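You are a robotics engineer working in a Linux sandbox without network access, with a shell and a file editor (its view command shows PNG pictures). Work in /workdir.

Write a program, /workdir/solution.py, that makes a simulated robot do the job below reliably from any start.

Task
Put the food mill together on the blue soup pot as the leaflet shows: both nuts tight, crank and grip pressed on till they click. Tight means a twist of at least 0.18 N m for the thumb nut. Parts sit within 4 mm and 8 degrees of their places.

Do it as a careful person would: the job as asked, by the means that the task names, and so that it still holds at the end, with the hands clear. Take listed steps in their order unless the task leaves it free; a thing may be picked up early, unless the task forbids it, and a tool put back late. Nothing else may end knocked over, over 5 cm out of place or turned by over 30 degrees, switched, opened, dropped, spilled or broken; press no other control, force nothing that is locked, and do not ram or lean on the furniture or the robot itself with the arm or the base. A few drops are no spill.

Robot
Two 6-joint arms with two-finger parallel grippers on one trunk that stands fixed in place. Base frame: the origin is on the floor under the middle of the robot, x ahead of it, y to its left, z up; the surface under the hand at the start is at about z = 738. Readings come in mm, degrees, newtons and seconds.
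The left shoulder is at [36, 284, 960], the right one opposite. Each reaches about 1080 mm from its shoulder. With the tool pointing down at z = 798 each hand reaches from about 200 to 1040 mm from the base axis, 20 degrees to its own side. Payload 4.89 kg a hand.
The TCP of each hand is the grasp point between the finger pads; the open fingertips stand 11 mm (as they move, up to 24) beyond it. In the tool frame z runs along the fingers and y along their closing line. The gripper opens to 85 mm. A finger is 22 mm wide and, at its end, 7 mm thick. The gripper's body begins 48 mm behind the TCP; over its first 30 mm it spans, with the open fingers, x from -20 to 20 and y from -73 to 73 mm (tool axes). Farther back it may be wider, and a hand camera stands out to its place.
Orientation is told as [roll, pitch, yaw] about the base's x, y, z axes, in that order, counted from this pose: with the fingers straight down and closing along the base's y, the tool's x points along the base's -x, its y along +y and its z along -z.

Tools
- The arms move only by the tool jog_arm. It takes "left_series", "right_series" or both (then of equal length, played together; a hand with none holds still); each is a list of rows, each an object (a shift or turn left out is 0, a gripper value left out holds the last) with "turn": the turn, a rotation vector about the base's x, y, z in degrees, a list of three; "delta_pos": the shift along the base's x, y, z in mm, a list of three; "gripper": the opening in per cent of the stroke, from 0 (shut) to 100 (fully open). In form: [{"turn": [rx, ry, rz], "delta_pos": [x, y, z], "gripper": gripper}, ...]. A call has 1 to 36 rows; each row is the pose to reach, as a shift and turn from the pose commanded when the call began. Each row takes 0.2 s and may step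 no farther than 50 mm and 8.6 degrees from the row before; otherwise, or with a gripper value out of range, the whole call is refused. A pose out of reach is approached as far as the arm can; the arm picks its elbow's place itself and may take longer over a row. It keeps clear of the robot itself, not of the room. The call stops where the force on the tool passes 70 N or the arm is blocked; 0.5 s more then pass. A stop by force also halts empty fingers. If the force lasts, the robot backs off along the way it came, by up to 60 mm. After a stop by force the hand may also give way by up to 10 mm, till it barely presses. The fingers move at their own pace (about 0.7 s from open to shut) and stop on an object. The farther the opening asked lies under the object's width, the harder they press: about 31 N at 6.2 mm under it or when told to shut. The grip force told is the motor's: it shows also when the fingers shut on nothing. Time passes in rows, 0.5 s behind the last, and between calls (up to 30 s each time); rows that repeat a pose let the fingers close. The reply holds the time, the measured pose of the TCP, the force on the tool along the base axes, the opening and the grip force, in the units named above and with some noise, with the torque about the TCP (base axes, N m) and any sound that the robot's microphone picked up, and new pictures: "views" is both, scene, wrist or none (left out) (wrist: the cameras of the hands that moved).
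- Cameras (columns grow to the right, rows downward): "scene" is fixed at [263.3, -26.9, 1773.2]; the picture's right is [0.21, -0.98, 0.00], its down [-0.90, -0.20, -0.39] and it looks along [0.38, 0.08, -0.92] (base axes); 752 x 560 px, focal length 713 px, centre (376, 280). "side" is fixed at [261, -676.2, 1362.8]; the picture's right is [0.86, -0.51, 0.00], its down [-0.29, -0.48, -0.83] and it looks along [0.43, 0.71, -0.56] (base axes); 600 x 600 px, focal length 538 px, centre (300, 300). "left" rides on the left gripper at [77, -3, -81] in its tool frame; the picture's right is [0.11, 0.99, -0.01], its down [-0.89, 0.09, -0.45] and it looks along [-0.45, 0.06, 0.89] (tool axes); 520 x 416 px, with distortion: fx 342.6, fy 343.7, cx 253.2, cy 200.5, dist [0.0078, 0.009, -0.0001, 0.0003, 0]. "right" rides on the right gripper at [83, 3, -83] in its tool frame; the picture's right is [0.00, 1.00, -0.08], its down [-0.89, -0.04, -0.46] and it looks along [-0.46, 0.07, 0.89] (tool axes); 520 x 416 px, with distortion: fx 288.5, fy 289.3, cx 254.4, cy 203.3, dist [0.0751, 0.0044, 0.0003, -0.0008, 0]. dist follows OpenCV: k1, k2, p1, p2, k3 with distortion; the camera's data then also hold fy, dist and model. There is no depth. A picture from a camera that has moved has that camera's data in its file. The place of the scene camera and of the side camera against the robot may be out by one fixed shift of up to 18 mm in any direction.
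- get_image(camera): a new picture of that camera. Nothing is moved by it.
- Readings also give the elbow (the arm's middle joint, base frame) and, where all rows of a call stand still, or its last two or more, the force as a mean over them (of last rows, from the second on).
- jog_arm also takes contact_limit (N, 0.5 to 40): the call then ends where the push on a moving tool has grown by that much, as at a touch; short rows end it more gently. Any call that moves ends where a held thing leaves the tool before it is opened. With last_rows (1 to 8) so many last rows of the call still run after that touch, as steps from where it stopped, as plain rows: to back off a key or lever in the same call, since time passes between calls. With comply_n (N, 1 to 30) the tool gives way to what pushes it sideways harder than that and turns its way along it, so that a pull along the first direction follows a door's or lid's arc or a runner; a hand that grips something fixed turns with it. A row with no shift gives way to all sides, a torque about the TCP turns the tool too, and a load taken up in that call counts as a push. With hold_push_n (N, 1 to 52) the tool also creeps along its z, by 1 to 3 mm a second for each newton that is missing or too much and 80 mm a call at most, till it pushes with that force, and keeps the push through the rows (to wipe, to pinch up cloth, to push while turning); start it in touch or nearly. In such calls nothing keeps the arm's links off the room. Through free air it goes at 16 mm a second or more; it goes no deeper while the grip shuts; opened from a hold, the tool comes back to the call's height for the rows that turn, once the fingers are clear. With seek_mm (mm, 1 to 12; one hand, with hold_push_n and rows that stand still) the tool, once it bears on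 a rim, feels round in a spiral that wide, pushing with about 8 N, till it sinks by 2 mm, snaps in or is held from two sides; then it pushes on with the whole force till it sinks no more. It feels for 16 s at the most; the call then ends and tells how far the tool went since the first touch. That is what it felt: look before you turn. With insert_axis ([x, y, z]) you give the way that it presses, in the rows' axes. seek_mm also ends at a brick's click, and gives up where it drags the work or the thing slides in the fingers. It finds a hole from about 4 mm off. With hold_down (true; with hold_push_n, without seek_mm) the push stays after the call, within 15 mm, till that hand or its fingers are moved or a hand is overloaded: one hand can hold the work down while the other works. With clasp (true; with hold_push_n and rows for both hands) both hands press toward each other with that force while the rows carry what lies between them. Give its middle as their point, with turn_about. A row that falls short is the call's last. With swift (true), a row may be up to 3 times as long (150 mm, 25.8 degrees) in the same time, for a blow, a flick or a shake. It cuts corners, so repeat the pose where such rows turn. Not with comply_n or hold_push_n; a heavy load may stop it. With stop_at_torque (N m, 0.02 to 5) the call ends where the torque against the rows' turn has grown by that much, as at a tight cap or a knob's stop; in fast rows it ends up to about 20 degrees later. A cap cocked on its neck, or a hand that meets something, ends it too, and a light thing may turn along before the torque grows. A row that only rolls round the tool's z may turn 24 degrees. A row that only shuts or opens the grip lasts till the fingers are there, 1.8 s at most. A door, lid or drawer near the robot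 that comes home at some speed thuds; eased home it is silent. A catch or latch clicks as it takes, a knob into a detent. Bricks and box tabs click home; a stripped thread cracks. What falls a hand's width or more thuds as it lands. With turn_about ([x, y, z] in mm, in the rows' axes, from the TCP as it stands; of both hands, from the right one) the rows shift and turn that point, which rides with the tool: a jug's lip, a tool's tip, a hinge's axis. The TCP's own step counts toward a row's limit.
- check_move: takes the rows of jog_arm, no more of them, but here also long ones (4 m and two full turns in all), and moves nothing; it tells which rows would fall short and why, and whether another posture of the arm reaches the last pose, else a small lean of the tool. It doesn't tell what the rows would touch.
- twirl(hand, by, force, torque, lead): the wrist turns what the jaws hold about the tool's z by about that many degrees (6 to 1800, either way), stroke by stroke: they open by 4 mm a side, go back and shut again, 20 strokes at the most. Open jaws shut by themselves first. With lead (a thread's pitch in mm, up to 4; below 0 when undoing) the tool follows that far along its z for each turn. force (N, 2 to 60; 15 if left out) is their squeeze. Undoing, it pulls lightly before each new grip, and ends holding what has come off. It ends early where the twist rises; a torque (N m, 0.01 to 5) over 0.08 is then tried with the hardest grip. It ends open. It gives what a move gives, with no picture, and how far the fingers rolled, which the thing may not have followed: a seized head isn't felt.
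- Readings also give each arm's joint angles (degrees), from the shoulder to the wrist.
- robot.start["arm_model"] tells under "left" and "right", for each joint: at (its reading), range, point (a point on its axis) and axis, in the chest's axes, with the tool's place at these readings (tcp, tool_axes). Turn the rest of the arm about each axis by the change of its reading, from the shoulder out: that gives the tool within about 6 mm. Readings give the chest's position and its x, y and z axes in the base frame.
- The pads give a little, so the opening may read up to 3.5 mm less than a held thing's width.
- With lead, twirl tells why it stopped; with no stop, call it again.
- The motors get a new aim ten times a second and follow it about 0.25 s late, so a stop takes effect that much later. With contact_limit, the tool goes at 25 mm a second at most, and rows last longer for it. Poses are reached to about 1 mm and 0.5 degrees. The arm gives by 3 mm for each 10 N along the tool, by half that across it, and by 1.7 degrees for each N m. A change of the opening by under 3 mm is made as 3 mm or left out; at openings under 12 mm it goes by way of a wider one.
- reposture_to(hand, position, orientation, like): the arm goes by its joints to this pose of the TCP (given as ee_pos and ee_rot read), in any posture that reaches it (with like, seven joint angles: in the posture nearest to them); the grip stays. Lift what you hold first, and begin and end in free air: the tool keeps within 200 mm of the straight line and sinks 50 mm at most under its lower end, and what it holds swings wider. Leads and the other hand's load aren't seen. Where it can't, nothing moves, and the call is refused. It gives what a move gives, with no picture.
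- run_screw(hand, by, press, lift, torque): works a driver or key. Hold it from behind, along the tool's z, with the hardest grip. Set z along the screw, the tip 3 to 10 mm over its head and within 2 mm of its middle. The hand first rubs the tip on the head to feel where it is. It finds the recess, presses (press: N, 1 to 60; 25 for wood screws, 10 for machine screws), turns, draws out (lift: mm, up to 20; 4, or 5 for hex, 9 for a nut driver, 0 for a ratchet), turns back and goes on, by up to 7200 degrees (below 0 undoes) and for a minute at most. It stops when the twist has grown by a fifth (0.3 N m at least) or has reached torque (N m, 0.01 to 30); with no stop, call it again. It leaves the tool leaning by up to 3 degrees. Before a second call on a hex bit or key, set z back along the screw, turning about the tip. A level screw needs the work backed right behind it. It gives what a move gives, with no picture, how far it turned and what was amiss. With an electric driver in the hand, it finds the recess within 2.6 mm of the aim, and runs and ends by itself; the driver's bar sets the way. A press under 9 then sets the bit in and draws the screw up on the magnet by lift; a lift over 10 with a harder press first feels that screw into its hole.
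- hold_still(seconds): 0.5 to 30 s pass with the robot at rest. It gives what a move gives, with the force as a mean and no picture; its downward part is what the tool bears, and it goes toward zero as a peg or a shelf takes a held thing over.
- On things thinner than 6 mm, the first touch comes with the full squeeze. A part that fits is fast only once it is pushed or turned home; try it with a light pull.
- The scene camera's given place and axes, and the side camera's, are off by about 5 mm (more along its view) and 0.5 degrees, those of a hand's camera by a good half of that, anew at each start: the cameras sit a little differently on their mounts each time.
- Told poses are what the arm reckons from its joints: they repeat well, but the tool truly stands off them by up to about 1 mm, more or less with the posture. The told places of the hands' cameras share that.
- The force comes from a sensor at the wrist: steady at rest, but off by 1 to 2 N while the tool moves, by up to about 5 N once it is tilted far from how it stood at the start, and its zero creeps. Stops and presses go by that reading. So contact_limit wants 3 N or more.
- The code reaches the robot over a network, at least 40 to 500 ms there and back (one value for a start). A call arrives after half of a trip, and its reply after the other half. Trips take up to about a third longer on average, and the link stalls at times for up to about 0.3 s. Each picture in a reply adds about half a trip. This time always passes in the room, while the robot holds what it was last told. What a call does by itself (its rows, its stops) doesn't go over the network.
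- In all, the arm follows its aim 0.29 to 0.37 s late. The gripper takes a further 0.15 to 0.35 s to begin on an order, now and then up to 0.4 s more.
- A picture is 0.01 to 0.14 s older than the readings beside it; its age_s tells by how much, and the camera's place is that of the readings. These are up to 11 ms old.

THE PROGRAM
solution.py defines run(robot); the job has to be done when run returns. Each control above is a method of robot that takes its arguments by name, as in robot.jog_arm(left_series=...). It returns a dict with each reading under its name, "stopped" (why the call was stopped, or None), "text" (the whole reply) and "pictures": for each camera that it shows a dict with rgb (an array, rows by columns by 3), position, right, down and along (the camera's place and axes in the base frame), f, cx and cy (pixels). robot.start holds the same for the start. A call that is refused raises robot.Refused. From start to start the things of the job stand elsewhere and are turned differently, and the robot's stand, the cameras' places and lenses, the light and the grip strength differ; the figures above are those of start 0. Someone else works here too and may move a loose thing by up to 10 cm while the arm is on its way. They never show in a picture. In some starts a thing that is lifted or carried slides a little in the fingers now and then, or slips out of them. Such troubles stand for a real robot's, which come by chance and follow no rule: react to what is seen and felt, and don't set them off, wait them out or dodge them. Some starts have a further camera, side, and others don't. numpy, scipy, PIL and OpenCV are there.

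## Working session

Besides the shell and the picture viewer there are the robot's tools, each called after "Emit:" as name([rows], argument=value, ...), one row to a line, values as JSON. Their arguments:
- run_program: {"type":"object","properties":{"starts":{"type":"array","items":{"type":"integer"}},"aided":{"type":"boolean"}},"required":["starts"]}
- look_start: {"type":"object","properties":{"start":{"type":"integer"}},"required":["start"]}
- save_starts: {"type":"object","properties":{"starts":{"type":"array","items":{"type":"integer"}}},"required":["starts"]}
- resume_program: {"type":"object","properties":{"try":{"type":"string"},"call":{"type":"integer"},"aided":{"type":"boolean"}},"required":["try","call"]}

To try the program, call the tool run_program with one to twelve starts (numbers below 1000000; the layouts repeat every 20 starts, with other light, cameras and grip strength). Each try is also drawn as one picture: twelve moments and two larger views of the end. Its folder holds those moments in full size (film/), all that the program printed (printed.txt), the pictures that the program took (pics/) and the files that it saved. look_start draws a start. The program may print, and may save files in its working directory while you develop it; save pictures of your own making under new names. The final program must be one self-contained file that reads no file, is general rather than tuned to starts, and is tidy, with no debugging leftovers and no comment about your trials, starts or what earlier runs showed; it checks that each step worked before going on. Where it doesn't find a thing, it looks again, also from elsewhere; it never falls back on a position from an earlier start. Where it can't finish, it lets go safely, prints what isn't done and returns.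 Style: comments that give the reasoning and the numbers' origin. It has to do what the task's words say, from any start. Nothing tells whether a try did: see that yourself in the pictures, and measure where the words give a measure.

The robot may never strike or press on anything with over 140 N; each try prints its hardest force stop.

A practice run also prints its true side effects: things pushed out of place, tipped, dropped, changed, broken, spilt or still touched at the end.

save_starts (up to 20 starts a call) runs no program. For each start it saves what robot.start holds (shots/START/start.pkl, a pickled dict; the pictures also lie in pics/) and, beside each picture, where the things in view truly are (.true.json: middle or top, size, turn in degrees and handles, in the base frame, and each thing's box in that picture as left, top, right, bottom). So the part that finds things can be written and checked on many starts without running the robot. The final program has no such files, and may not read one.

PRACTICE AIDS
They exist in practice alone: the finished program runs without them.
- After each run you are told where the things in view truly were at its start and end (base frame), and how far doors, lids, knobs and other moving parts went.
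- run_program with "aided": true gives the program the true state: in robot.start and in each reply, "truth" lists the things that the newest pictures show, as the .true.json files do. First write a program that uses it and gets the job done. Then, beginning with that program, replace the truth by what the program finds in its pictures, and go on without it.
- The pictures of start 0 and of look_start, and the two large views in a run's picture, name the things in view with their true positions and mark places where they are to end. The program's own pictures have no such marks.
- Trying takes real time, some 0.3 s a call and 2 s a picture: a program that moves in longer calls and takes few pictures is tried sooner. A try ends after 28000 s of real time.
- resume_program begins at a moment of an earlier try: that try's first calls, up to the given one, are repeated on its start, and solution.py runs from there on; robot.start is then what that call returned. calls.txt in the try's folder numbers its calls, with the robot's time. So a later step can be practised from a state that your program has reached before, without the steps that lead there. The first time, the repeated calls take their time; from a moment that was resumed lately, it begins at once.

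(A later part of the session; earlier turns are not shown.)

```bash
cd /workdir && cat src/90_job.py | head -420
```

```text
# --------------------------------------------------------------------------
# The job
# --------------------------------------------------------------------------

ORDER = ('hopper', 'disc', 'paddle', 'spring', 'bar', 'nut', 'nut', 'crank', 'grip')  # the leaflet's steps
ANY_YAW = range(0, 360, 15)

# A part goes onto its host at `mouth` (host's frame), and its foot ends `depth` below that.
# It stays `proud` of that till it is screwed or pressed. The yaws count from the ring, as
# the leaflet's view from above has them: ears over the pot's handles, crank along the bar.
Seat = namedtuple('Seat', 'host mouth depth proud yaws')
SEATS = {'hopper': Seat('pot', (0, 0, 76), 31, 0, (0, 180)),
         'disc': Seat('hopper', (0, 0, 10.5), 7.5, 0, ANY_YAW),
         'paddle': Seat('disc', (0, 0, 20.6), 17.7, 0, (0, 180)),
         'spring': Seat('paddle', (0, 0, 86.2), 60, 0, ANY_YAW),
         'bar': Seat('hopper', (0, 0, 92), 32, 0, (0, 180)),
         'nut': Seat('hopper', (STUD_X, 0, 78.4), 8.4, 6.3, ANY_YAW),
         'crank': Seat('paddle', (0, 0, 86.2), 12.2, 1.1, (0,)),
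         'grip': Seat('crank', (CRANK_PIN_X, 0, 25.5), 17.3, 2.7, ANY_YAW)}

FIT_MM, FIT_DEGREES = 4.0, 8.0  # how near its place the task wants each part
TIGHT, TWIST_AIM = 0.18, 0.25  # N m: what the task asks, and that with a margin for the sensor's noise
PITCH = 1.0  # of the studs' M6 thread
HARDEST_PRESS = 55.0  # N: push fits take up to 45


class Job(Bench):
    def __init__(self, robot):
        super().__init__(robot)
        self.done = 0  # steps of ORDER
        self.taken_from = None  # how the part in hand lay

    def host(self, kind):
        return next(part for part in self.built if part.kind == SEATS[kind].host)

    def seats(self, kind):
        """The poses in which a part of this kind would be home."""
        seat, host = SEATS[kind], self.host(kind)
        mouths = [host.at(seat.mouth)]
        if kind == 'nut':
            mouths.append(host.at(np.multiply(seat.mouth, [-1, 1, 1])))
            mouths = [m for m in mouths if not any(p.kind == 'nut' and norm(p.centre - m) < 30 for p in self.built)]
        yaw = heading((host if kind == 'hopper' else self.ring).T)
        return [upright(m - Z * seat.depth * host.scale, yaw + turn) for m in mouths for turn in seat.yaws]

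    def plan_for_seat(self, part, boards):
        """The best way to bring a part home. The hopper's handle should not come to hang over a loose part."""
        def cost(T):
            handle = part.posed(T).at([0, -125, 0])
            return sum(15 * ramp(level_gap(p.centre, handle), 110, 50) for p in self.loose if p is not part)
        goals = [(cost(T) if part.kind == 'hopper' else 0, T) for T in self.seats(part.kind)]
        ways = [g for g in grasps(part) if part.kind != 'nut' or g.T[2, 2] < -0.999]  # a nut turns about the tool's axis
        return best_plan(self.room, self.arms, part, ways, lambda _: goals, self.parts, boards)

    # ---- taking and leaving

    def close_on(self, arm, part, grasp):
        """Shut the fingers on a part, after a last look to see that it has not been moved."""
        self.travel(self.use(arm), part.T @ grasp.T @ pose(-APPROACH * Z), opening(grasp))
        before, views = part.centre, [arm.look()]
        there = self.track_mill(views, 1, 3) if part in self.built else self.follow(part, views, 1.5, 0.2)
        if not there or norm(part.centre - before) > 3:
            raise Setback(f'the {part.kind} has been moved')
        T = part.T @ grasp.T
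        if arm.feel(T, 5):
            if gap(arm.T, T)[0] > (2 if part.kind == 'bar' else 4.5):  # the pads would still get half their hold
                arm.barred.append(T)
                raise Setback(f'the fingers met something on their way to the {part.kind}')
            arm.jog([shifted(arm.aim, Z)])
        arm.fingers(0)
        if abs(arm.width - grasp.width) > (2 if grasp.width < 5 else 4):
            raise Setback(f'the fingers shut to {arm.width:.0f} mm, which is not the {part.kind}')

    def take(self, arm, part, grasp):
        self.close_on(arm, part, grasp)
        # The pads centre and square the part; along them it stays where it was seen.
        missed = (inv(part.T @ grasp.T) @ arm.T)[:3, 3] * [1, 0, 1]
        self.loose.remove(part)
        self.taken_from, part.T = part.T, inv(grasp.T @ pose(missed))
        arm.held, arm.taken_at, arm.seen_at = part, arm.T, None
        for T in self.way_out(arm):
            if arm.feel(T, 12, 5):  # three times the weight of the hopper
                raise Setback(f'the {part.kind} is caught on something')
        arm.look()

    def way_out(self, arm):
        """The first moves with a load: up, or if it lay under the mill's ears or handles, out from under them."""
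        load, mill = arm.load_at(arm.T), np.concatenate([part.cloud for part in self.built])
        outward = unit((load.centre - self.ring.T[:3, 3]) * [1, 1, 0])
        overhang = cKDTree(mill[mill[:, 2] > load.top, :2])
        way = next(d for d in itertools.count(0, 10) if overhang.query((load.cloud + d * outward)[:, :2])[0].min() > 6)
        if way and not self.on_mill(load.centre):
            return [shifted(arm.aim, (BOARD + 3) * Z + d * outward) for d in (0, way + 20)]
        return [shifted(arm.aim, 25 * Z)]

    def let_go(self, arm):
        """Open a little, for there may be no room for more, and draw the fingers off."""
        if arm.held:
            part, arm.held = arm.held, None
            part.T = arm.T @ part.T
            self.loose.append(part)
        arm.fingers(max(arm.width + SPARE_TO_LEAVE, 16))
        arm.feel(arm.aim @ pose(-20 * Z), 10, 5)
        arm.go(self.above(arm, arm.aim), step=15)
        arm.fingers(STROKE)

    def note_fall(self, arm):
        """Guess where a part has fallen to. The hand goes on for some 60 mm before a loss is felt."""
        part, arm.held = arm.held, None
        back = (arm.taken_at - arm.T)[:3, 3] * [1, 1, 0]
        part.T = arm.T @ part.T
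        seat = min(self.seats(part.kind), key=lambda T: sum(gap(T, part.T)))
        if level_gap(seat[:3, 3], part.T[:3, 3]) < 10:
            part.T = seat
        else:
            part.T = shifted(part.T, unit(back) * min(norm(back), 60) + Z * (self.room.table - part.bottom))
        self.loose.append(part)

    def put_down(self, arm, T):
        """Bring the load to a pose at which it stands on something, and leave it there."""
        self.travel(arm, shifted(T @ inv(arm.held.T), 20 * Z))
        arm.feel(shifted(T @ inv(arm.held.T), -2 * Z), 3.5, 1.5)
        self.let_go(arm)

    def free_spots(self, part):
        """Bare places on the worktop in front of the pot, those that both arms reach well first."""
        taken = np.concatenate([self.room.obstacles(self.others(part)),
                                board_points(self.overviews, (550, 0), self.room.table, self.built[:1], 270)])
        spots = np.mgrid[self.front:720:20, -160:161:20].reshape(2, -1).T
        room = cKDTree(taken[:, :2]).query(spots)[0] - part.radius
        order = np.argsort(norm(spots - [520, 0]) - 5 * np.minimum(room, 80))
        spots = np.insert(spots[order][room[order] > 20], 2, self.room.table, axis=1)
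        return [s for s in spots if all(arm.strain(pose(s + 30 * Z, DOWN)) < np.inf for arm in self.arms)]

    def relay(self, part, boards):
        """No one grasp brings the part to its seat: set it down in the open, for either hand to take anew.

        It is turned as near to upright as the hand can lean; a flat part tips the rest of the way.
        """
        def goals(grasp):
            flip = DOWN if part.kind in EITHER_WAY_UP and grasp.T[2, 2] > 0 else np.eye(3)
            lean = swing(flip @ grasp.T[:3, 2], -Z)
            for most in (60, 45, 30, 0):
                short = resting(part, rotvec(rot(unit(lean) * max(norm(lean) - most, 0)) @ flip), 0)
                fall = max(1.5 - apply(short.T @ grasp.T, corners(hand_boxes(grasp.width)))[..., 2].min(), 0)
                T = shifted(short.T, [*-short.centre[:2], fall])
                yield from ((1.5 * short.tilt + 3 * fall, upright(spot, yaw) @ T) for yaw in range(0, 360, 30))

        for ways, spot in itertools.product((grasps, makeshift_grasps), self.free_spots(part)[:40:20]):
            plan = best_plan(self.room, self.arms, part, ways(part), goals, self.parts, boards)
            if plan:
                self.take(plan.arm, part, plan.grasp)
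                return self.put_down(plan.arm, list(goals(plan.grasp))[plan.goal][1])
        raise Setback(f'no hand can get at the {part.kind}')

    def draw_nearer(self):
        """Slide the pot toward the robot if no arm could turn a nut on the far stud, with 8 mm to spare."""
        pot = self.built[0]
        over_studs = pot.at([(x, 0, 125) for x in (-STUD_X, STUD_X)]) + 30 * Z

        def reached(point):
            return any(arm.strain(pose(point, DOWN)) < np.inf for arm in self.arms)
        way = next((d for d in range(0, 200, 4) if all(reached(p - d * X) for p in over_studs)), 0)
        if not way:
            return
        self.look_at_mill()
        ring, shift = self.ring, -(way + 8) * X
        plan = best_plan(self.room, self.arms, ring, grasps(ring), lambda _: [(0, shifted(ring.T, shift))],
                         self.loose + [ring])
        if not plan:
            raise Setback('the pot is out of reach')
        self.close_on(plan.arm, ring, plan.grasp)
        start = plan.arm.T
        plan.arm.feel(shifted(plan.arm.aim, shift), 20, 2)
        self.move_mill(shifted(ring.T, (plan.arm.T - start)[:3, 3]))
        self.let_go(plan.arm)

    # ---- putting a part on the mill

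    def sight_mill(self, kind, views, shift, span):
        """Refit the mill, and the part's own host, which has some play in it."""
        if not self.track_mill(views, shift, span):
            return False
        host = self.host(kind)
        if host is not self.ring:
            self.follow(host, views, min(shift, 1.5), span / 3)
        return True

    def insert(self, arm, goal):
        """Aim the held part by sight and lower it by touch, till it rests where it should."""
        part, seat = arm.held, SEATS[arm.held.kind]
        way_in = Z * (seat.depth - seat.proud) * part.scale

        def home():
            return shifted(self.seats(part.kind)[goal] @ inv(part.T), Z * seat.proud * part.scale)

        def arrived():  # a part that misses its seat stays 7.5 or more too high; only a nut less
            print('    short by %.1f' % (arm.T @ part.T - home() @ part.T)[2, 3])
            return (arm.T @ part.T - home() @ part.T)[2, 3] < 4.5

        for attempt in range(4):
            if arm.posture(home())[0] > STRETCH + 3:
                raise Setback(f'the seat of the {part.kind} has got out of reach')
            views = self.look_past_load(arm, home(), self.host(part.kind))
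            if not self.sight_mill(part.kind, views, 4, 15):
                if not self.spot_mill(views):
                    raise Setback('the pot has been moved')
                continue
            self.travel(arm, shifted(home(), way_in + 10 * Z))
            arm.rest()
            hanging = arm.force[2]
            if not self.sight_mill(part.kind, [arm.look()], 0.5, 0):
                continue
            if part.kind == 'bar':  # it meets the shaft first, and draws that upright before the studs come
                lean = (self.host('spring').T - self.ring.T)[:3, 3] * [1, 1, 0]
                arm.go(shifted(home(), lean + way_in + 4 * Z), step=3)
                if not arm.feel(shifted(home(), lean + way_in - 5 * Z), 4, 1.5):
                    arm.feel(shifted(home(), way_in - 10 * Z), 4, 1.5)
            else:
                arm.go(shifted(home(), way_in + 4 * Z), step=3)
            arm.feel(shifted(home(), -3 * Z), 5 if part.kind == 'hopper' else 4, 1.5)
            if not arrived() or (part.kind == 'nut' and attempt % 2):
                arm.jog([arm.aim] * 4, loaded=True, hold_push_n=6, seek_mm=3, insert_axis=[0, 0, -1])
            if arrived() and (part.kind != 'nut' or self.start_thread(arm, hanging)):
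                return
            arm.feel(shifted(arm.aim, way_in + 10 * Z), 20, 4)
        raise Setback(f'the {part.kind} does not go onto its seat')

    def start_thread(self, arm, hanging):
        """Give the held nut part of a turn under light pressure; a light pull tells whether it has caught.

        The mill's side comes up at about 2.5 N, so half of that over the `hanging` force has to tell.
        """
        axis = (arm.T @ arm.held.T)[:3, 3]
        arm.jog([turned(arm.aim, -Z * a, axis) for a in np.arange(8, 145, 8)], loaded=True, hold_push_n=4)
        for _ in range(8):
            arm.jog([shifted(arm.aim, Z)] * 3, loaded=True)
            print('    pull %.1f z %.1f' % (hanging - arm.force[2], arm.T[2, 3]))
            if hanging - arm.force[2] > 1.2:
                arm.jog([shifted(arm.aim, -0.7 * Z)], loaded=True)
                return True
        return False

    def clicked(self):
        return any('snap' in sound for arm in self.arms for sound in arm.heard)

    def confirm(self, arm, part, felt=False):
        """See whether the part sits on the mill; it then counts as built, as it does if that was `felt`."""
        others = self.others(part)
        views = self.look_at(arm, part.sample(), 170 + part.radius / 2, others, 2)
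        if not self.track_mill(views):
            before = self.ring.T
            self.find_mill(views)
            part.T = self.ring.T @ inv(before) @ part.T
            views = self.look_at(self.nearer_arm(part.centre), part.sample(), 170 + part.radius / 2, others, 2)
        home = min(self.seats(part.kind), key=lambda T: sum(gap(T, part.T)))
        there = part.posed(shifted(home, Z * SEATS[part.kind].proud * part.scale))
        if part.kind == 'hopper':
            there.T = there.T @ upright(0, best_turn([there], views, 30))
        found = fit(there, views, (2, 2, 1), (1, 1, 5), others, (7, 5, 3, 2, 2), about=there.T[:3, 3])
        print('    confirm %.2f/%.2f' % backing(found, views, others), found.T[:3, 3] - there.T[:3, 3], rotvec(found.T[:3, :3] @ home[:3, :3].T))
        seen = backing(found, views, others)[0] > SURE and gap(found.T, there.T)[0] < 4 and found.tilt < 5
        if seen or felt:  # the stack tells heights better than pictures do
            part.T = upright([*found.T[:2, 3], home[2, 3]], heading(found.T)) if seen else home
            self.loose.remove(part)
            self.built.append(part)
        return seen or felt

    def place(self, kind):
        part = next(p for p in self.loose[::-1] if p.kind == kind)
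        if kind != 'nut' and self.on_mill(part.centre) and self.confirm(self.nearer_arm(part.centre), part):
            return  # it has fallen into its seat
        if kind in ('hopper', 'nut'):
            self.draw_nearer()
        for _ in range(4):
            boards = self.locate(part)
            plan = self.plan_for_seat(part, boards)
            if plan:
                break
            self.relay(part, boards)
        else:
            raise Setback(f'the {kind} cannot be brought upright')
        self.take(plan.arm, part, plan.grasp)
        for arm in self.arms:
            arm.heard.clear()
        self.insert(plan.arm, plan.goal)
        self.let_go(plan.arm)
        if not self.confirm(plan.arm, part, kind == 'nut' or self.clicked()):
            raise Setback(f'the {kind} does not sit in its place')

    # ---- making it fast

    def best_hand(self, part, poses, width):
        """The best arm and pose for working on a part of the mill."""
        points = self.room.obstacles(self.others(part))
        options = [(pose_cost(self.room, arm, T, width, points), arm, T) for arm in self.arms for T in poses]
        cost, arm, T = min(options, key=lambda option: option[0])
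        if cost == np.inf:
            raise Setback(f'no hand can get at the {part.kind}')
        return arm, T

    def reach_for(self, part, poses, width):
        """Bring the best hand above a part of the mill, and see that the mill is still there."""
        arm, T = self.best_hand(part, poses, width)
        hold = inv(part.T) @ T
        self.travel(self.use(arm), shifted(T, APPROACH * Z), STROKE / 2)
        if not self.track_mill([arm.look()], 0.5, 0):
            raise Setback('the pot has been moved')
        arm.fingers(width)
        return arm, part.T @ hold

    def tighten(self, nut):
        """Twirl a started nut down and tighten it.

        The pads close across the bar: so they keep the hopper from turning along on the pot.
        """
        height, depth, _, width, *_ = hold_on(nut)
        axis, yaw = nut.T[:3, 3] + Z * (height + fingertip(width) - depth), heading(self.ring.T)
        arm, T = self.reach_for(nut, [pose(axis, rot(Z * (yaw + turn)) @ DOWN) for turn in (10, 190)],
                                width + SPARE_TO_TAKE)
        for turns in range(12):
            arm.go(shifted(T, Z * max(SEATS['nut'].proud * nut.scale - (turns + 0.4) * PITCH, 0)), step=8)
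            if arm.twirl(by=360, lead=PITCH, torque=0.08):
                break
        else:
            raise Setback('the nut does not run down')
        arm.go(T)
        arm.rest()
        zero, twist = arm.torque[2], 0.0
        arm.fingers(0)
        for _ in range(20):
            arm.jog([turned(arm.aim, -Z * a, T[:3, 3]) for a in (1.5, 3)], loaded=True)
            twist = max(twist, arm.torque[2] - zero)
            print('%.2f' % (arm.torque[2] - zero), end=' ')
            if twist > TWIST_AIM:
                break
        print('turns', turns)
        self.let_go(arm)
        if twist < TIGHT:
            raise Setback('the nut is not tight')

    def press_home(self, part):
        """Press on top of the part with shut fingers till it clicks. The arm gives 3 mm to 10 N."""
        if self.clicked():
            return
        top = part.at([0, 0, 19.6 if part.kind == 'crank' else 40.2]) + Z * fingertip(0)
        arm, T = self.reach_for(part, [pose(top, rot(Z * yaw) @ DOWN) for yaw in ANY_YAW], 0)
        arm.go(shifted(T, 8 * Z))
        arm.rest()
        zero = arm.force[2]
        arm.feel(shifted(T, -4 * Z), 4, 1.5)
        for _ in range(20):
            if self.clicked() or arm.force[2] - zero > HARDEST_PRESS:
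                break
            arm.jog([shifted(arm.aim, -2 * Z)] * 3, loaded=True)
            print('%.0f' % (arm.force[2] - zero), end=' ')
        print(arm.heard)
        arm.go(shifted(T, 20 * Z), step=6)
        if not self.clicked():
            raise Setback(f'the {part.kind} did not click')

    def square_up(self, bar):
        """Tightening turns the mill on the pot. Take it by the bar and set it true again."""
        pot, hopper = self.built[:2]
        for moves_left in range(3, -1, -1):
            arm, views = self.nearer_arm(pot.centre), []
            for side in (1, -1):
                handle = pot.at([(side * x, y, 58) for x in (82, 95) for y in (-22, 22)])
                views += self.look_at(arm, handle, 230, self.others(pot))
            self.find_mill(views)
            pot.T, share, _ = self.refit(pot, views, 3, 45)
            if share < LIKELY:
                raise Setback('the pot\'s handles cannot be made out')
            home = min(self.seats('hopper'), key=lambda T: gap(T, hopper.T)[1])
            distance, angle = gap(home, hopper.T)
            print(f'The mill is {distance:.1f} mm and {angle:.1f} degrees off its place on the pot.')
            if max(distance / FIT_MM, angle / FIT_DEGREES) < (0.35 if moves_left > 1 else 0.8):
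                return
            if not moves_left:
                raise Setback('the mill does not stay true on the pot')
            height, depth, _, width, *_ = hold_on(bar)
            holds = [pose([x, 0, height + fingertip(width) - depth - 4], rot(Z * yaw) @ DOWN)
                     for x in (-STUD_X / 2, STUD_X / 2) for yaw in (0, 180)]
            change = home @ inv(hopper.T)
            arm, T = self.best_hand(bar, [bar.T @ hold for hold in holds], width + SPARE_TO_TAKE)
            self.close_on(arm, bar, Grasp(inv(bar.T) @ T, width))
            start = arm.T
            arm.feel(change @ arm.aim, 12, 1)
            stays = pot.T
            self.move_mill(arm.T @ inv(start) @ hopper.T)
            pot.T = stays
            self.let_go(arm)

    # ---- the whole

    def clear_hands(self):
        """Put back what is still held, and leave both hands open."""
        for arm in self.arms:
            if arm.held and arm.width > EMPTY:
                with suppress(Setback):
                    self.put_down(arm, self.taken_from)
            if arm.held and arm.width <= EMPTY:
                self.note_fall(arm)
            if arm.width < STROKE - 5:
                self.let_go(arm)

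    def persist(self, step, subject):
        for attempts_left in range(5, -1, -1):
            try:
                step(subject)
                return
            except Setback as setback:
                if not attempts_left:
                    raise
                print(f'Trying again: {setback}.')
            finally:
                self.clear_hands()
            self.look_at_mill()
```

```bash
cd /workdir && sed -n '420,443p' src/90_job.py; cat src/80_bench.py
```

```text
            self.look_at_mill()

    def run(self):
        self.survey(ORDER)
        self.assemble()

    def assemble(self):
        for kind in ORDER[self.done:]:
            self.persist(self.place, kind)
            if SEATS[kind].proud:
                self.persist(self.tighten if kind == 'nut' else self.press_home, self.built[-1])
            self.done += 1
            print(f'The {kind} is on.')
        self.persist(self.square_up, next(part for part in self.built if part.kind == 'bar'))


def run(robot):
    job = Job(robot)
    try:
        job.run()
    except (Setback, robot.Refused) as trouble:
        print(f'Giving up: {trouble}. Not done: {", ".join(ORDER[job.done:])}.')
    for arm in job.arms:
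        job.travel(arm, arm.park)


# --------------------------------------------------------------------------
# The bench: keeping track of where everything is, and moving among it
# --------------------------------------------------------------------------

TABLE_GUESS = 738.0  # as the task tells it, good to a centimetre; the pot gives the true height


class Bench:
    def __init__(self, robot):
        self.arms = [Arm(robot, 'left'), Arm(robot, 'right')]
        self.room = Room(TABLE_GUESS, None, None)
        self.built, self.loose = [], []  # the mill from the pot up, and the parts still lying about
        self.overviews = []
        self.front = None  # up to where the worktop surely reaches toward the robot

    @property
    def parts(self):
        return self.built + self.loose

    @property
    def ring(self):
        """The pot, or the hopper once it is on: the mill's place is read from its wide rim."""
        return self.built[:2][-1]

    def others(self, part):
        return [p for p in self.parts if p is not part]

    # ---- moving about

    def use(self, arm):
        """Park the other arm, so that this one has the bench to itself."""
        for other in self.arms:
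            if other is not arm and gap(other.T, other.park)[0] > 5:
                self.travel(other, other.park)
        return arm

    def nearer_arm(self, point):
        return self.use(min(self.arms, key=lambda arm: norm(point - arm.base)))

    def above(self, arm, T):
        """The pose, raised till hand and load are over the tallest part, wherever that may have been put."""
        ceiling = max([p.top for p in self.parts] + [self.room.table + 100]) + 15
        lowest = apply(T, corners(hand_boxes(arm.width)))[..., 2].min()
        if arm.held:
            lowest = min(lowest, arm.load_at(T).bottom)
        return shifted(T, Z * max(ceiling - lowest, 0))

    def free_room(self, arm, T, points):
        least = self.room.clearance(arm, T, arm.width, points)
        if arm.held:
            load = arm.load_at(T).cloud[::10]
            least = min(least, self.room.from_walls(load), self.room.leaflet.query(load)[0].min())
        return least

    def travel(self, arm, T, width=None):
        """Up, across, and down by feel. Where the straight way is tight, the hand turns nearer the robot."""
        A, B = self.above(arm, arm.aim), self.above(arm, T)
        points, routes = self.room.obstacles(self.parts), []
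        middle = between(A, B, 0.5)[:3, 3] * [1, 0.7, 1]
        for spot in (None, middle + [-70, 0, 20], middle + [-140, 0, 60]):
            stops = [A, B] if spot is None else [A, pose(spot, A[:3, :3]), pose(spot, B[:3, :3]), B]
            rows = [arm.drawn_in(self.above(arm, R)) for leg in zip(stops, stops[1:]) for R in arm.line(*leg)]
            room = [self.free_room(arm, R, points) for R in [A] + rows]
            routes.append((min(room), rows))
            if min(room) >= min(15, room[0] - 1, room[-1] - 1):
                break
        arm.go(A, *max(routes, key=lambda route: route[0])[1], width=width, step=45)
        if gap(B, T)[0] > 1 and arm.feel(T, 7, 5):
            raise Setback(f'the {arm.side} hand met something on its way down')

    # ---- looking

    def look_from(self, arm, choices, points, blockers, count=1):
        """Views of the points from the best of the choices, (cost, pose) each; a second is 35 degrees off the first."""
        obstacles, target, rated = self.room.obstacles(self.parts), points.mean(0), []
        for cost, T in choices:
            cost += arm.strain(T) + gap(arm.T, T)[1] / 40
            if cost < np.inf:
                view = arm.preview(T)
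                shown = view.sees(points)
                for part in blockers:
                    shown &= ~part.hides(view.eye, points)
                rated.append((cost + 40 * (1 - shown.mean()), T, view.eye - target))
        views = []
        for _ in range(count):
            def total(choice):
                return choice[0] + sum(max(35 - angle_between(choice[2], v.eye - target), 0) for v in views)
            T = next((T for _, T, _ in sorted(rated, key=total) if self.free_room(arm, T, obstacles) > 15), None)
            if T is None:
                raise Setback('there is no room to look')
            self.travel(arm, T)
            views.append(arm.look())
        return views

    def look_at(self, arm, points, distance, blockers, count=1, low=False):
        """Look with an empty hand; only where things have just been seen may it go `low` among them."""
        target, choices = points.mean(0), []
        outward = bearing(target - arm.base)
        for more, yaw, pitch, roll in itertools.product((0, 50, 120), (0, -45, 45, -90, 90), (10, -10, -30),
                                                        (-20, 0, 20)):
            T = arm.viewpoint(target, distance + more, outward + yaw, pitch, roll)
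            if T[2, 3] < self.room.table + 360:
                choices.append((more / 8 - pitch / 8, T if low else self.above(arm, T)))
        return self.look_from(arm, choices, points, blockers, count)

    def look_past_load(self, arm, T, part):
        """Two views of a part of the mill with the hand turned as it will be at T.

        What error is left in the camera's seat is then the same for the part and for the load.
        """
        choices = [(norm(np.array([x, y])) / 12, self.above(arm, shifted(T, [x, y, 0])))
                   for x, y in itertools.product(range(-120, 121, 30), repeat=2)]
        return self.look_from(arm, choices, part.sample(), self.others(part), 2)

    # ---- keeping track of the mill

    def refit(self, ring, views, shift, span):
        """The pot's or hopper's pose in the views, with its backing. It is off by `shift` and `span` at most."""
        others, axis = self.others(ring), ring.T[:3, 3]
        found = fit(ring, views, (shift, shift, 0), 0, others, (10, 7, 5, 3), about=axis)
        riders = [p.posed(found.T @ inv(ring.T) @ p.T) for p in self.built if p.kind == 'bar' and ring is self.ring]
        found.T = found.T @ upright(0, best_turn([found] + riders, views, span))
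        found = fit(found, views, (shift / 2, shift / 2, 0), (0, 0, 0.4), others, (3, 2, 2), about=found.T[:3, 3])
        return found.T, *backing(found, views, others)

    def move_mill(self, T):
        """Note the ring's new pose; all that is built goes along."""
        change = T @ inv(self.ring.T)
        for part in self.built:
            moved = change @ part.T
            part.T = upright([*moved[:2, 3], part.T[2, 3]], heading(moved))

    def track_mill(self, views, shift=3.0, span=25):
        """Follow the mill through small shifts and turns; False if the views show that it is gone."""
        T, share, shown = self.refit(self.ring, views, shift, span)
        if shown > 0.25 and share > LIKELY:
            self.move_mill(T)
        return shown < 0.2 or share > LIKELY

    def spot_mill(self, views):
        """Search the views for a mill that has been moved."""
        ring, before = self.ring, self.ring.T
        found = search(ring.kind, [ring.scale], views, ring.T[2, 3] - 5, self.loose)[1]
        if found:
            self.move_mill(upright(found.T[:3, 3], heading(before)))
            self.track_mill(views, span=90)
            share, shown = backing(ring, views, self.others(ring))
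            if share > CERTAIN and shown > 0.3:
                return True
        self.move_mill(before)
        return False

    def find_mill(self, views):
        """Make sure where the mill is, with more looks if these views do not show it where it was."""
        if not (self.track_mill(views) or self.spot_mill(views)
                or any(self.spot_mill(more) for more in self.roam(self.ring.T[:3, 3]))):
            raise Setback('the pot is nowhere to be seen')

    def look_at_mill(self, count=1):
        views = self.look_at(self.nearer_arm(self.ring.centre), self.ring.sample(), 260, [], count)
        self.find_mill(views)
        return views

    # ---- keeping track of loose parts

    def roam(self, near=None):
        """Views of a place, then around it, then of all the bench; with no place, first of what was seen least."""
        places = [np.array([self.ring.T[0, 3] + x, y, self.room.table])
                  for x in (-220, -60, 100, 240) for y in range(-480, 481, 192)]
        if near is None:
            places.sort(key=lambda p: sum(v.sees(p) for v in self.overviews) - p[0] / 1000)
        else:
            around = [near + 70 * rot(Z * yaw)[0] for yaw in (60, 180, 300)]
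            places = [near] + around + sorted(places, key=lambda p: norm(p - near))
        for place in itertools.filterfalse(self.room.behind, places):
            with suppress(Setback):
                yield self.look_at(self.nearer_arm(place), place[None], 320, self.built)

    def on_mill(self, point):
        return level_gap(point, self.ring.T[:3, 3]) < 105 and point[2] > self.room.table + 45

    def spot(self, kind, views, others, rests=None, level=None):
        """Search the views for a loose part on the worktop, or at a level in the mill."""
        def plausible(part):
            if level:
                return self.on_mill(part.centre)
            return not (self.room.behind(part.centre) or level_gap(part.centre, self.ring.T[:3, 3]) < 75
                        or any(overlap(part, other) for other in others if other not in self.built))
        if not level:
            faces = np.concatenate([part.at(part.mesh.faces) for part in self.built])
            views = [view.without(faces) if view.sees(self.ring.cloud).any() else view for view in views]
        return search(kind, [self.ring.scale], views, level or self.room.table, others, RESTS[kind][:rests], plausible)

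    def sightings(self, kind, others, looks):
        """Whatever may be the part in each of the looks. After two, the mill is looked into: it may have fallen in."""
        for count, views in enumerate(looks):
            found = (self.spot(kind, views, others, rests) for rests in sorted({1, len(RESTS[kind])}))
            yield from (part for mark, part in found if mark > LIKELY)
            if count == 1 and (len(self.built) > 1 or kind == 'hopper'):
                views, top = self.look_at_mill(2), self.ring.top
                found = [self.spot(kind, views, others, level=top - depth) for depth in (70, 45, 20)]
                yield from (part for mark, part in sorted(found, key=lambda f: -f[0]) if mark > SURE)

    def follow(self, part, views, shift=3.0, turn=2.0):
        """Refit a loose part in new views; False if they show that it is no longer there."""
        others = self.others(part)
        found = fit(part, views, (shift, shift, 0), (0, 0, turn), others, (7, 5, 3, 2, 2))
        share, shown = backing(found, views, others)
        if shown > 0.5 and share > LIKELY:
            part.T = found.T
        return shown < 0.5 or share > LIKELY

    def check_around(self, part, views):
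        """Make sure that a part's neighbours are still where they were."""
        self.find_mill(views)
        for other in self.loose:
            near = norm(other.centre - part.centre) < other.radius + 220
            if near and other is not part and not self.follow(other, views):
                mark, found = self.spot(other.kind, views, self.others(other))
                if mark > SURE:
                    other.T = found.T

    def inspect(self, part):
        """Measure a loose part from close by. Gives the views, or None if it is not seen there."""
        arm, others = self.nearer_arm(part.centre), self.others(part)
        try:
            views = self.look_at(arm, part.sample(), 135 + part.radius, others, 2, low=True)
        except Setback:
            return None
        level = part.bottom - 5 if self.on_mill(part.centre) else self.room.table
        fits = [measure(p, views, others) for p in (part, settle(part, views, level))]
        mark, found = max(fits, key=lambda result: result[0])
        if mark < PLAIN or abs(found.tilt - norm(RESTS[part.kind][0])) > 15:
            fits.append(search(part.kind, [part.scale], views, level, others, attitudes(part.kind),
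                               lambda p: not any(overlap(p, o) for o in self.loose if o is not part), part.centre))
            mark, found = max(fits, key=lambda result: result[0])
        if mark < CERTAIN or min(verdict(found, [view], others) for view in views) < 0.3:
            return None
        if part.kind == 'disc' and self.on_mill(found.centre) and not pierced(found, views):
            return None
        if part.kind == 'nut' and abs(found.T[2, 2]) > 0.8:
            found = right_way_up(found, views, others)
        part.T = shifted(found.T, Z * max(self.room.table - found.bottom, 0))
        return views

    def locate(self, part):
        """Find a loose part where it was or wherever it has got to; gives the boards' points around it."""
        place, others = part.centre, self.others(part)
        wide = self.look_at(self.nearer_arm(place), part.sample(), 300, others)
        self.check_around(part, wide)
        views = self.follow(part, wide) and self.inspect(part)
        sightings = self.sightings(part.kind, others, itertools.chain([wide], self.roam(place)))
        while not views:
            found = next(sightings, None)
            if not found:
                raise Setback(f'the {part.kind} is nowhere to be seen')
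            part.T = found.T
            views = self.inspect(part)
        for other in self.loose:
            if other is not part and norm(other.centre - part.centre) < other.radius + part.radius + 50:
                self.follow(other, views + wide)
        return board_points(views + wide, part.centre, self.room.table, self.parts)

    # ---- the first look round

    def sweep(self, arm, stations):
        """Views from 340 over the worktop, above everything on it; a station is (x, y outward, roll outward)."""
        views = []
        for x, y, roll in stations:
            axes = rot(X * roll * arm.sign) @ rot(Y * 12) @ DOWN
            arm.go(pose([x, y * arm.sign, self.room.table + 340] - axes @ arm.mount[:3, 3], axes), width=STROKE)
            views.append(arm.look())
        return views

    def find_pot(self, views):
        for x in (600, 780, 420, None):
            mark, pot = search('pot', (0.94, 0.98, 1.02), views, self.room.table - 5)
            if mark > SURE:
                return pot.posed(upright(pot.T[:3, 3], heading(pot.T)))
            if x is None:
                raise Setback('the pot is nowhere to be seen')
            views = [view for arm in self.arms for view in self.sweep(self.use(arm), [(x, 200, 0), (x, 30, 0)])]

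    def calibrate(self, arm, pot):
        """Find how the camera sits on its hand, and the kit's scale, from seven views round the pot."""
        for _ in range(3):
            rim, views = pot.at([0, 0, 70]), []
            for distance, yaw, pitch, roll in ((230, 0, 20, 0), (330, 0, -25, 0), (230, -85, 0, 20),
                                               (230, -85, -15, -10), (210, 0, -10, 0), (230, 85, -15, 10),
                                               (230, 85, 10, -20)):
                self.travel(arm, arm.viewpoint(rim, distance, bearing(rim - arm.base) + yaw, pitch, roll))
                views.append(arm.look())
            pot = fit(pot, views, 10, (0.1, 0.1, 10), reaches=(16, 12, 9, 6, 4, 3, 2, 2), calibrate=arm)
            if min(pot.support(view)[0] for view in views) > SURE:
                return pot, views
            arm.mount_error = np.eye(4)  # the views disagree: the pot was moved meanwhile
            pot = self.find_pot(views[-2:])
        raise Setback('the views of the pot do not agree')

    def survey(self, kinds):
        left, right = self.arms
        for arm in self.arms:
            arm.go(arm.park, width=STROKE)
        for arm in (right, left):
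            views = self.sweep(self.use(arm), [(490, 280, 14), (700, 270, 14), (700, 90, 0), (490, 90, 0)])
            arm.white = worktop_grey(views)
            self.overviews += views
        first, views = self.calibrate(left, self.find_pot(self.overviews))
        wall = (find_wall(self.overviews[4:], first.T[2, 3])
                or find_wall(self.sweep(left, [(550, 300, 35)]), first.T[2, 3]))
        pot, more = self.calibrate(self.use(right), first)
        # The cameras' figures for scale and height err independently, so their mean is better.
        pot.scale, pot.T[2, 3] = (pot.scale + first.scale) / 2, (pot.T[2, 3] + first.T[2, 3]) / 2
        table = pot.T[2, 3]
        self.room = Room(table, wall, find_leaflet(self.overviews + views + more, table, pot.T[0, 3] + 60))
        self.built = [pot.posed(upright(pot.T[:3, 3], heading(pot.T)))]

        # The best matches are believed first, for one part can pass for another: the disc for the paddle.
        missing, matches = list(kinds), {}
        while missing:
            matches = {kind: matches.get(kind) or self.spot(kind, self.overviews, self.parts, 1)
                       for kind in dict.fromkeys(missing)}
            mark, part = max(matches.values(), key=lambda match: match[0])
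            if mark < SURE:
                break
            self.loose.append(part)
            missing.remove(part.kind)
            matches = {kind: (mark, rival) for kind, (mark, rival) in matches.items()
                       if not (rival and (overlap(rival, part) or overlap(part, rival)))}
        for kind in missing:
            for part in self.sightings(kind, self.parts, itertools.chain([self.overviews], self.roam())):
                self.loose.append(part)
                if self.inspect(part):
                    break
                self.loose.remove(part)
            else:
                raise Setback(f'the {kind} is nowhere to be seen')
        self.front = max(min(part.centre[0] for part in self.parts) - 130, 400)
```

```bash
cd /workdir && cat src/50_arm.py src/70_plan.py
```

```text
# --------------------------------------------------------------------------
# Arms
# --------------------------------------------------------------------------

DOWN = np.diag([-1.0, 1.0, -1.0])  # the tool's axes at roll = pitch = yaw = 0
STROKE = 85.0
EMPTY = 1.2  # fingers shut farther than this hold nothing: the thinnest hold is the hopper's 3 mm wall
# From the robot's arm model: TCP to wrist, wrist to the forearm's end along and across
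# the arm's plane. Upper arm and forearm make 817; 808 keeps the elbow bent by 17 degrees.
HAND_LENGTH, WRIST_ALONG, WRIST_ACROSS, STRETCH = 242.0, 100.0, 134.0, 808.0
ROLL_LIMIT = 168.0  # the last joint ends at 175
JOINT_RADIUS = 80.0  # the wrist joints' housings stand out by 60 to 70


class Setback(Exception):
    """A step went wrong in a way that a fresh look may mend."""


def fingertip(width):
    """How far the tips stand beyond the TCP: they swing on 57 mm links, from 10 to 24 mm."""
    return np.sqrt(57 ** 2 - (width / 2 - 5) ** 2) - 33.2


def hand_boxes(width):
    """The hand as boxes (low corner, high corner) in the tool frame, fingers first."""
    inner, tip = width / 2, fingertip(width)
    finger = np.array([[(-11, inner, tip - 10), (11, inner + 9, tip)],
                       [(-11, inner, tip - 38), (11, inner + 15, tip - 10)],
                       [(-19, inner, -60), (19, inner + 34, tip - 38)]])
    mirrored = np.sort(finger * [1, -1, 1], axis=1)
    rest = [[(-20, -73, -100), (20, 73, -48)], [(-40, -40, -190), (40, 40, -70)],
            [(40, -25, -125), (105, 25, -68)]]  # knuckles, body, camera
    return np.concatenate([finger, mirrored, rest])


def corners(boxes):
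    return np.stack([boxes[:, pick, [0, 1, 2]] for pick in itertools.product((0, 1), repeat=3)], 1)


class Arm:
    def __init__(self, robot, side):
        self.robot, self.side = robot, side
        self.sign = 1 if side == 'left' else -1
        self.base = np.add(robot.start['chest position'], robot.start['arm_model'][side]['point'][0])
        self.heard = []
        self.read(robot.start)
        self.aim = self.T
        picture = robot.start['pictures'][side]
        self.mount = inv(self.T) @ self.told_camera(picture)
        self.mount_error = np.eye(4)  # in the camera's own frame; found on the pot
        self.white = None  # the worktop's colour in this camera
        self.held = None  # the part in the fingers, posed in the tool's frame
        self.taken_at = None  # the tool's pose when it took that part
        self.seen_at = None  # and when the camera last saw that part
        self.barred = []  # poses that the hand failed to get to
        self.view = self.view_of(picture)
        self.park = pose([310, 300 * self.sign, self.base[2] + 110], DOWN)

    def read(self, reply):
        def value(name):
            return np.array(reply[f'{self.side}_{name}'], float)
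        axes = Rotation.from_euler('xyz', value('ee_rot'), degrees=True).as_matrix() @ DOWN
        self.T = pose(value('ee_pos'), axes)
        self.force, self.torque, self.width = value('ft_force'), value('torque'), float(value('width'))
        if reply.get('heard'):
            self.heard.append(str(reply['heard']))
        return reply['stopped']

    def load_at(self, T):
        return self.held.posed(T @ self.held.T)

    # ---- camera

    @staticmethod
    def told_camera(picture):
        axes = np.c_[picture['right'], picture['down'], picture['along']]
        return pose(picture['position'], Rotation.from_matrix(axes).as_matrix())

    def look(self):
        self.view = self.view_of(self.robot.get_image(camera=self.side)['pictures'][self.side])
        if self.held:
            self.remeasure_held()
        return self.view

    def remeasure_held(self):
        """Find how the part sits in the fingers now, and blank it out of the view.

        One picture tells distance poorly. But once the part has settled between the pads, it can
        only swivel about their closing line or slide the way that it hung, and the hopper can sag.
        """
        part, views, line = self.load_at(self.T), [self.view], self.T[:3, 1]
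        pads = apply(self.T, Z * (fingertip(self.width) - 7))
        settling = self.seen_at is None or part.kind == 'hopper'
        play, sag = (0.6, 4 if part.kind == 'hopper' else 1.5) if settling else (0.04, 0.2)
        swivel, margin = 10, 0.06  # a slide has to fit clearly better
        if part.kind == 'spring':  # any coil can pass for its end; being held at its middle, it has no cause to turn
            sag, swivel, margin = sag / 3, 0.3, 0.12
        fits = [fit(part, views, (play, play, play / 4), (sag, 2 * sag, sag), axes=self.T[:3, :3], about=pads)]
        for T in (self.T, self.taken_at if self.seen_at is None else self.seen_at):
            level = unit(np.cross(line, self.T[:3, :3] @ T[2, :3]))
            fits.append(fit(part, views, (play / 2, play, 6), (sag, swivel, sag), (), (18, 14, 10, 7, 5, 3, 2, 2),
                            axes=np.c_[level, line, np.cross(level, line)], about=pads))
        marks = np.subtract([p.support(self.view)[0] for p in fits], [0, margin, margin])
        part = fits[marks.argmax()]
        self.held.T, self.seen_at = inv(self.T) @ part.T, self.T
        self.view = self.view.without(part.at(part.mesh.faces))

    def preview(self, T):
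        """The last view, carried to a tool pose: it tells what would be in sight from there."""
        return View(None, self.view.usable, self.view.K, T @ self.mount, self)

    def view_of(self, picture):
        K = np.array([[picture['f'], 0, picture['cx']],
                      [0, picture.get('fy', picture['f']), picture['cy']], [0, 0, 1]])
        lens = np.array(picture.get('dist', np.zeros(5)), float)
        rgb = cv2.undistort(np.ascontiguousarray(picture['rgb']), K, lens)
        usable = np.uint8(cv2.undistort(np.full(rgb.shape[:2], 255, np.uint8), K, lens) == 255)
        view = View(rgb, usable, K, self.told_camera(picture), self)
        return view.without(apply(self.T, corners(hand_boxes(self.width)[:7])))

    def viewpoint(self, target, distance, yaw, pitch, roll=0.0):
        """The tool pose that has the target in the middle of the picture."""
        axes = rot(Z * yaw) @ rot(X * roll) @ rot(Y * pitch) @ DOWN
        return pose(target - axes @ apply(self.mount, Z * distance), axes)

    # ---- kinematics

    def posture(self, T):
        """For a tool pose: shoulder-to-wrist distance, last joint's angle, the wrist's three joints."""
        wrist = T[:3, 3] - HAND_LENGTH * T[:3, 2]
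        out = wrist - self.base
        aside = np.degrees(np.arcsin(min(WRIST_ACROSS / norm(out[:2]), 1)))
        across = rot(Z * (bearing(out) + self.sign * aside)) @ Y
        along = unit(np.cross(T[:3, 2], across))
        middle = wrist - WRIST_ALONG * along
        end = middle + self.sign * WRIST_ACROSS * across
        roll = np.degrees(np.arctan2(-along @ T[:3, 1], -along @ T[:3, 0]))
        return norm(end - self.base), roll, np.array([wrist, middle, end])

    def strain(self, T):
        """A cost for the pose: it grows toward the joints' limits and across the other arm's side."""
        stretch, roll, joints = self.posture(T)
        flat_wrist = abs(unit(joints[2] - joints[1]) @ T[:3, 2])  # the wrist is singular at 1
        across = -self.sign * T[1, 3]
        from_parked = level_gap(np.r_[joints, [T[:3, 3]]], self.park[:3, 3] * [1, -1, 1]).min()
        if (not 260 < stretch <= STRETCH or abs(roll) > ROLL_LIMIT or flat_wrist > 0.8 or across > 300
                or from_parked < 250 or any(np.less(gap(T, B), (60, 25)).all() for B in self.barred)):
            return np.inf
        return (8 * ramp(stretch, STRETCH - 25, STRETCH) + abs(roll) / 60 + 5 * ramp(abs(roll), 140, ROLL_LIMIT)
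                + 6 * ramp(across, -100, 300) + angle_between(T[:3, 2], -Z) ** 2 / 250)

    def drawn_in(self, T):
        """The pose, brought level toward the shoulder as far as the reach demands."""
        for _ in range(4):
            stretch, _, joints = self.posture(T)
            T = shifted(T, unit((self.base - joints[2]) * [1, 1, 0]) * max(stretch - STRETCH - 3, 0))
        return T

    def line(self, A, B, step=35.0):
        """Rows from A to B that turn the wrist the way round that its last joint allows."""
        def split(T):
            lean = swing(-Z, T[:3, 2])
            _, roll, joints = self.posture(T)
            near = bearing(joints[2] - self.base) + roll
            return np.r_[T[:3, 3], lean, near + wrap(bearing(rot(-lean) @ -T[:3, 0]) - near)]
        a, b = split(A), split(B)
        d = b - a
        count = max(1, int(np.ceil(max(norm(d[:3]) / step, (norm(d[3:6]) + abs(d[6])) / 7.5))))
        return [self.drawn_in(pose(q[:3], rot(q[3:6]) @ rot(Z * q[6]) @ DOWN))
                for q in np.linspace(a, b, count + 1)[1:]]

    # ---- motion

    def jog(self, poses, width=None, loaded=False, **options):
        """Run through the poses; gives the reason for a stop, or None.

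        Rows count from the commanded pose, which is not told, so it is kept in `aim`. That is
        drawn toward the measured pose, unless the tool is `loaded` and so held off its aim.
        """
        for first in range(0, len(poses), 36):
            batch = poses[first:first + 36]
            rows = [{'delta_pos': (T[:3, 3] - self.aim[:3, 3]).tolist(),
                     'turn': rotvec(T[:3, :3] @ self.aim[:3, :3].T).tolist()} for T in batch]
            if width is not None:
                rows[0]['gripper'] = float(np.clip(100 * width / STROKE, 0, 100))
            stopped = self.read(self.robot.jog_arm(**{f'{self.side}_series': rows}, **options))
            self.aim = batch[-1]
            if not (stopped or loaded) and np.greater(gap(self.aim, self.T), (8, 4)).any():
                self.barred.append(poses[-1])
                stopped = f'the {self.side} arm fell short'
            if stopped:
                break
        if stopped or 'hold_push_n' in options:
            self.aim = self.T
        elif not loaded:
            self.aim = between(self.aim, self.T, 1 if np.greater(gap(self.aim, self.T), (3, 2)).any() else 0.3)
        if self.held and self.width < EMPTY:
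            raise Setback(f'the {self.held.kind} has slipped out of the fingers')
        return stopped

    def go(self, *poses, width=None, step=35.0):
        """Move through free air, on straight lines from pose to pose."""
        rows = [T for A, B in zip((self.aim, *poses), poses) for T in self.line(A, B, step)]
        stopped = self.jog(rows, width)
        if stopped:
            raise Setback(stopped)

    def feel(self, T, limit=4.0, step=3.0):
        """Move slowly toward the pose; tells whether the move was cut short, as by a touch."""
        return bool(self.jog(self.line(self.aim, T, step), contact_limit=limit))

    def fingers(self, width):
        self.jog([self.aim] * 3, width, loaded=True)

    def twirl(self, **options):
        stopped = self.read(self.robot.twirl(hand=self.side, **options))
        self.aim = self.T
        return stopped

    def rest(self, seconds=0.5):
        self.read(self.robot.hold_still(seconds=seconds))


# --------------------------------------------------------------------------
# Choosing arm and grasp
# --------------------------------------------------------------------------

# Where the pads take a part: height on its axis, how far that lies inside the pads' tips, the lowest
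# that a finger's corner may come, the part's width there, and the heights between which it has that width.
Hold = namedtuple('Hold', 'height depth floor width low high')
HOLDS = {'disc': (13, 7, 5, 14, 3, 19), 'paddle': (73, 12, 30, 10, 26, 85), 'spring': (16, 8, 3, 17.6, 0, 27),
         'bar': (5.5, 4, 1.5, 26, 0, 10), 'nut': (9.5, 6, 2.5, 26.5, 4, 15), 'crank': (10, 7, 2, 24, 0, 17.3),
         'grip': (29.5, 6.5, 0, 27.6, 24.5, 33.5)}
SPARE_TO_TAKE, SPARE_TO_LEAVE = 12.0, 8.0  # opening beyond the part's width
APPROACH = 45.0  # the last straight stretch to a part, which takes the fingers clear of it

Grasp = namedtuple('Grasp', 'T width cost', defaults=[0])  # T: the tool in the part's frame
Plan = namedtuple('Plan', 'cost arm grasp goal')


def hold_on(part):
    return Hold(*np.multiply(HOLDS[part.kind], part.scale))


def rim_grasps(part):
    """Pinches of the pot's or the hopper's wall, 19 mm deep; the hopper's slopes by 17.5 degrees."""
    radius, height, slope = (73.7, 76, 0) if part.kind == 'pot' else (78.8, 60, 17.5)
    for spin, flip, lean in itertools.product(range(0, 360, 10), (90, -90), (0, 15, -15)):
        T = (upright(0, spin) @ pose(np.multiply((radius, 0, height), part.scale), rot(Y * slope) @ rot(X * lean))
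             @ upright(0, flip) @ pose(4 * Z, DOWN))
        yield Grasp(T, 3.0, abs(lean) / 3 + 2 * (1 + np.sin(np.radians(spin))))  # best near the handle's weight


def grasps(part):
    """All ways to hold a part: turned about its axis, and leaning about the fingers' closing line."""
    if part.kind not in HOLDS:
        yield from rim_grasps(part)
        return
    hold = hold_on(part)
    up, floor, offsets = Z, hold.floor, [0 * X]
    if part.tilt > 30:  # then it is what the part lies on that the fingers have to stay above
        up, floor = part.T[2, :3], part.bottom - part.T[2, 3] + 1.5
        if part.kind == 'crank':  # on its side, only the hub's top stands clear of its arm
            offsets += [14 * Z]
    spins = np.arange(0, 360, 15) + bearing(up)
    if part.kind == 'bar':
        spins, offsets = (0, 180), [0 * X, 25 * X, -25 * X]
    leans = [lean for lean in range(-170, 181, 10) if abs(lean) <= max(50, part.tilt + 40)]
    waist = np.arange(hold.low + 0.5, hold.high)[:, None] * Z
    for spin, offset, lean, shy in itertools.product(spins, offsets, leans, (0, 2.5)):
        axes = rot(Z * spin) @ rot(Y * lean) @ DOWN
        tips = offset + Z * hold.height + (hold.depth - shy) * axes[:, 2]
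        tips += up * max(floor - tips @ up + abs(up @ axes) @ (11, hold.width / 2 + 15, 0), 0)
        across, _, beyond = ((waist + offset * X - tips) @ axes).T
        if np.sum((abs(across) < 11) & (beyond < 0)) >= 4:  # mm of it between the pads
            yield Grasp(pose(tips - fingertip(hold.width) * axes[:, 2], axes), hold.width,
                        abs(lean) / 4 + norm(offset) / 5 + 3 * shy)


def makeshift_grasps(part):
    """Pinches from any side, the narrowest first. They only serve to fetch a part out of a corner."""
    cloud = part.cloud
    middles = part.at([(0, 0, 10), (28, 0, 5), (39, 0, 5)]) if part.kind == 'crank' else [cloud.mean(0)]
    for middle, yaw, lean, roll, floor in itertools.product(middles, range(0, 360, 15), (0, 25, 45, 60, -25),
                                                            (0, 20, -20), (1.5, 1.5 + BOARD)):
        axes = rot(Z * yaw) @ rot(X * roll) @ rot(Y * lean) @ DOWN
        tips = middle + 7 * axes[:, 2]
        tips[2] = max(tips[2], part.bottom + floor + abs(axes[2]) @ (11, 22, 0))
        across, along, beyond = ((cloud - tips) @ axes).T
        along = along[(abs(across) < 11) & (beyond < 0)]
        if len(along) > 8 and 4 < np.ptp(along) < 45 and (middle - tips) @ axes[:, 2] < 2:
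            tips += axes[:, 1] * (along.min() + along.max()) / 2
            T = pose(tips - fingertip(np.ptp(along)) * axes[:, 2], axes)
            yield Grasp(inv(part.T) @ T, np.ptp(along), 4 * np.ptp(along) + abs(roll) + 2 * floor)


def pose_cost(room, arm, T, width, points, boards=NO_POINTS):
    """The cost of working at a pose, which the hand reaches from above and then along its own axis."""
    cost = arm.strain(T)
    if cost == np.inf:
        return cost
    least = room.clearance(arm, T, width, points)
    if least < 1.5:
        return np.inf
    back = T @ pose(-APPROACH * Z)
    for before in (between(T, back, 0.5), back, shifted(T, 30 * Z), shifted(back, 50 * Z)):
        if room.clearance(arm, before, width, points) < 1.5:
            return np.inf
    # Shade can pass for wood, so a board in the way makes a pose dear but does not rule it out.
    in_board = sum(depth * ramp(room.from_hand(T, width, boards - depth * Z), 2.5, 0) for depth in (2, 5))
    return cost + 10 * ramp(least, 5, 1.5) + 20 * in_board


def best_plan(room, arms, part, ways, goals, parts, boards=NO_POINTS):
    """The cheapest of the ways to take the part and bring it to a goal, or None if none will do.

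    `goals` gives the choice for a grasp, as (cost, pose) each.
    """
    with_part = room.obstacles(parts)
    without_part = room.obstacles([p for p in parts if p is not part])
    known = {}

    def place_cost(arm, T, width):
        key = arm.side, (T.round(2) + 0.0).tobytes()
        if key not in known:
            slant = angle_between((T @ arm.mount)[:3, 2], -Z)  # a camera aims best from above
            known[key] = pose_cost(room, arm, T, width + SPARE_TO_LEAVE, without_part) + 12 * ramp(slant, 40, 90)
        return known[key]

    options = [(grasp.cost + arm.strain(part.T @ grasp.T), arm, grasp) for grasp in ways for arm in arms
               if (part.T @ grasp.T)[2, 2] < -0.4]
    best = Plan(np.inf, None, None, None)
    for bound, arm, grasp in sorted(options, key=lambda option: option[0]):
        if bound >= best.cost:
            break
        to_take = grasp.cost + pose_cost(room, arm, part.T @ grasp.T, opening(grasp), with_part, boards)
        for index, (cost, goal) in enumerate(goals(grasp) if to_take < best.cost else []):
            if to_take + cost < best.cost:
                cost += to_take + place_cost(arm, goal @ grasp.T, grasp.width)
                best = Plan(cost, arm, grasp, index) if cost < best.cost else best
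    return best if best.arm else None


def opening(grasp):
    return max(grasp.width + SPARE_TO_TAKE, 22)
```

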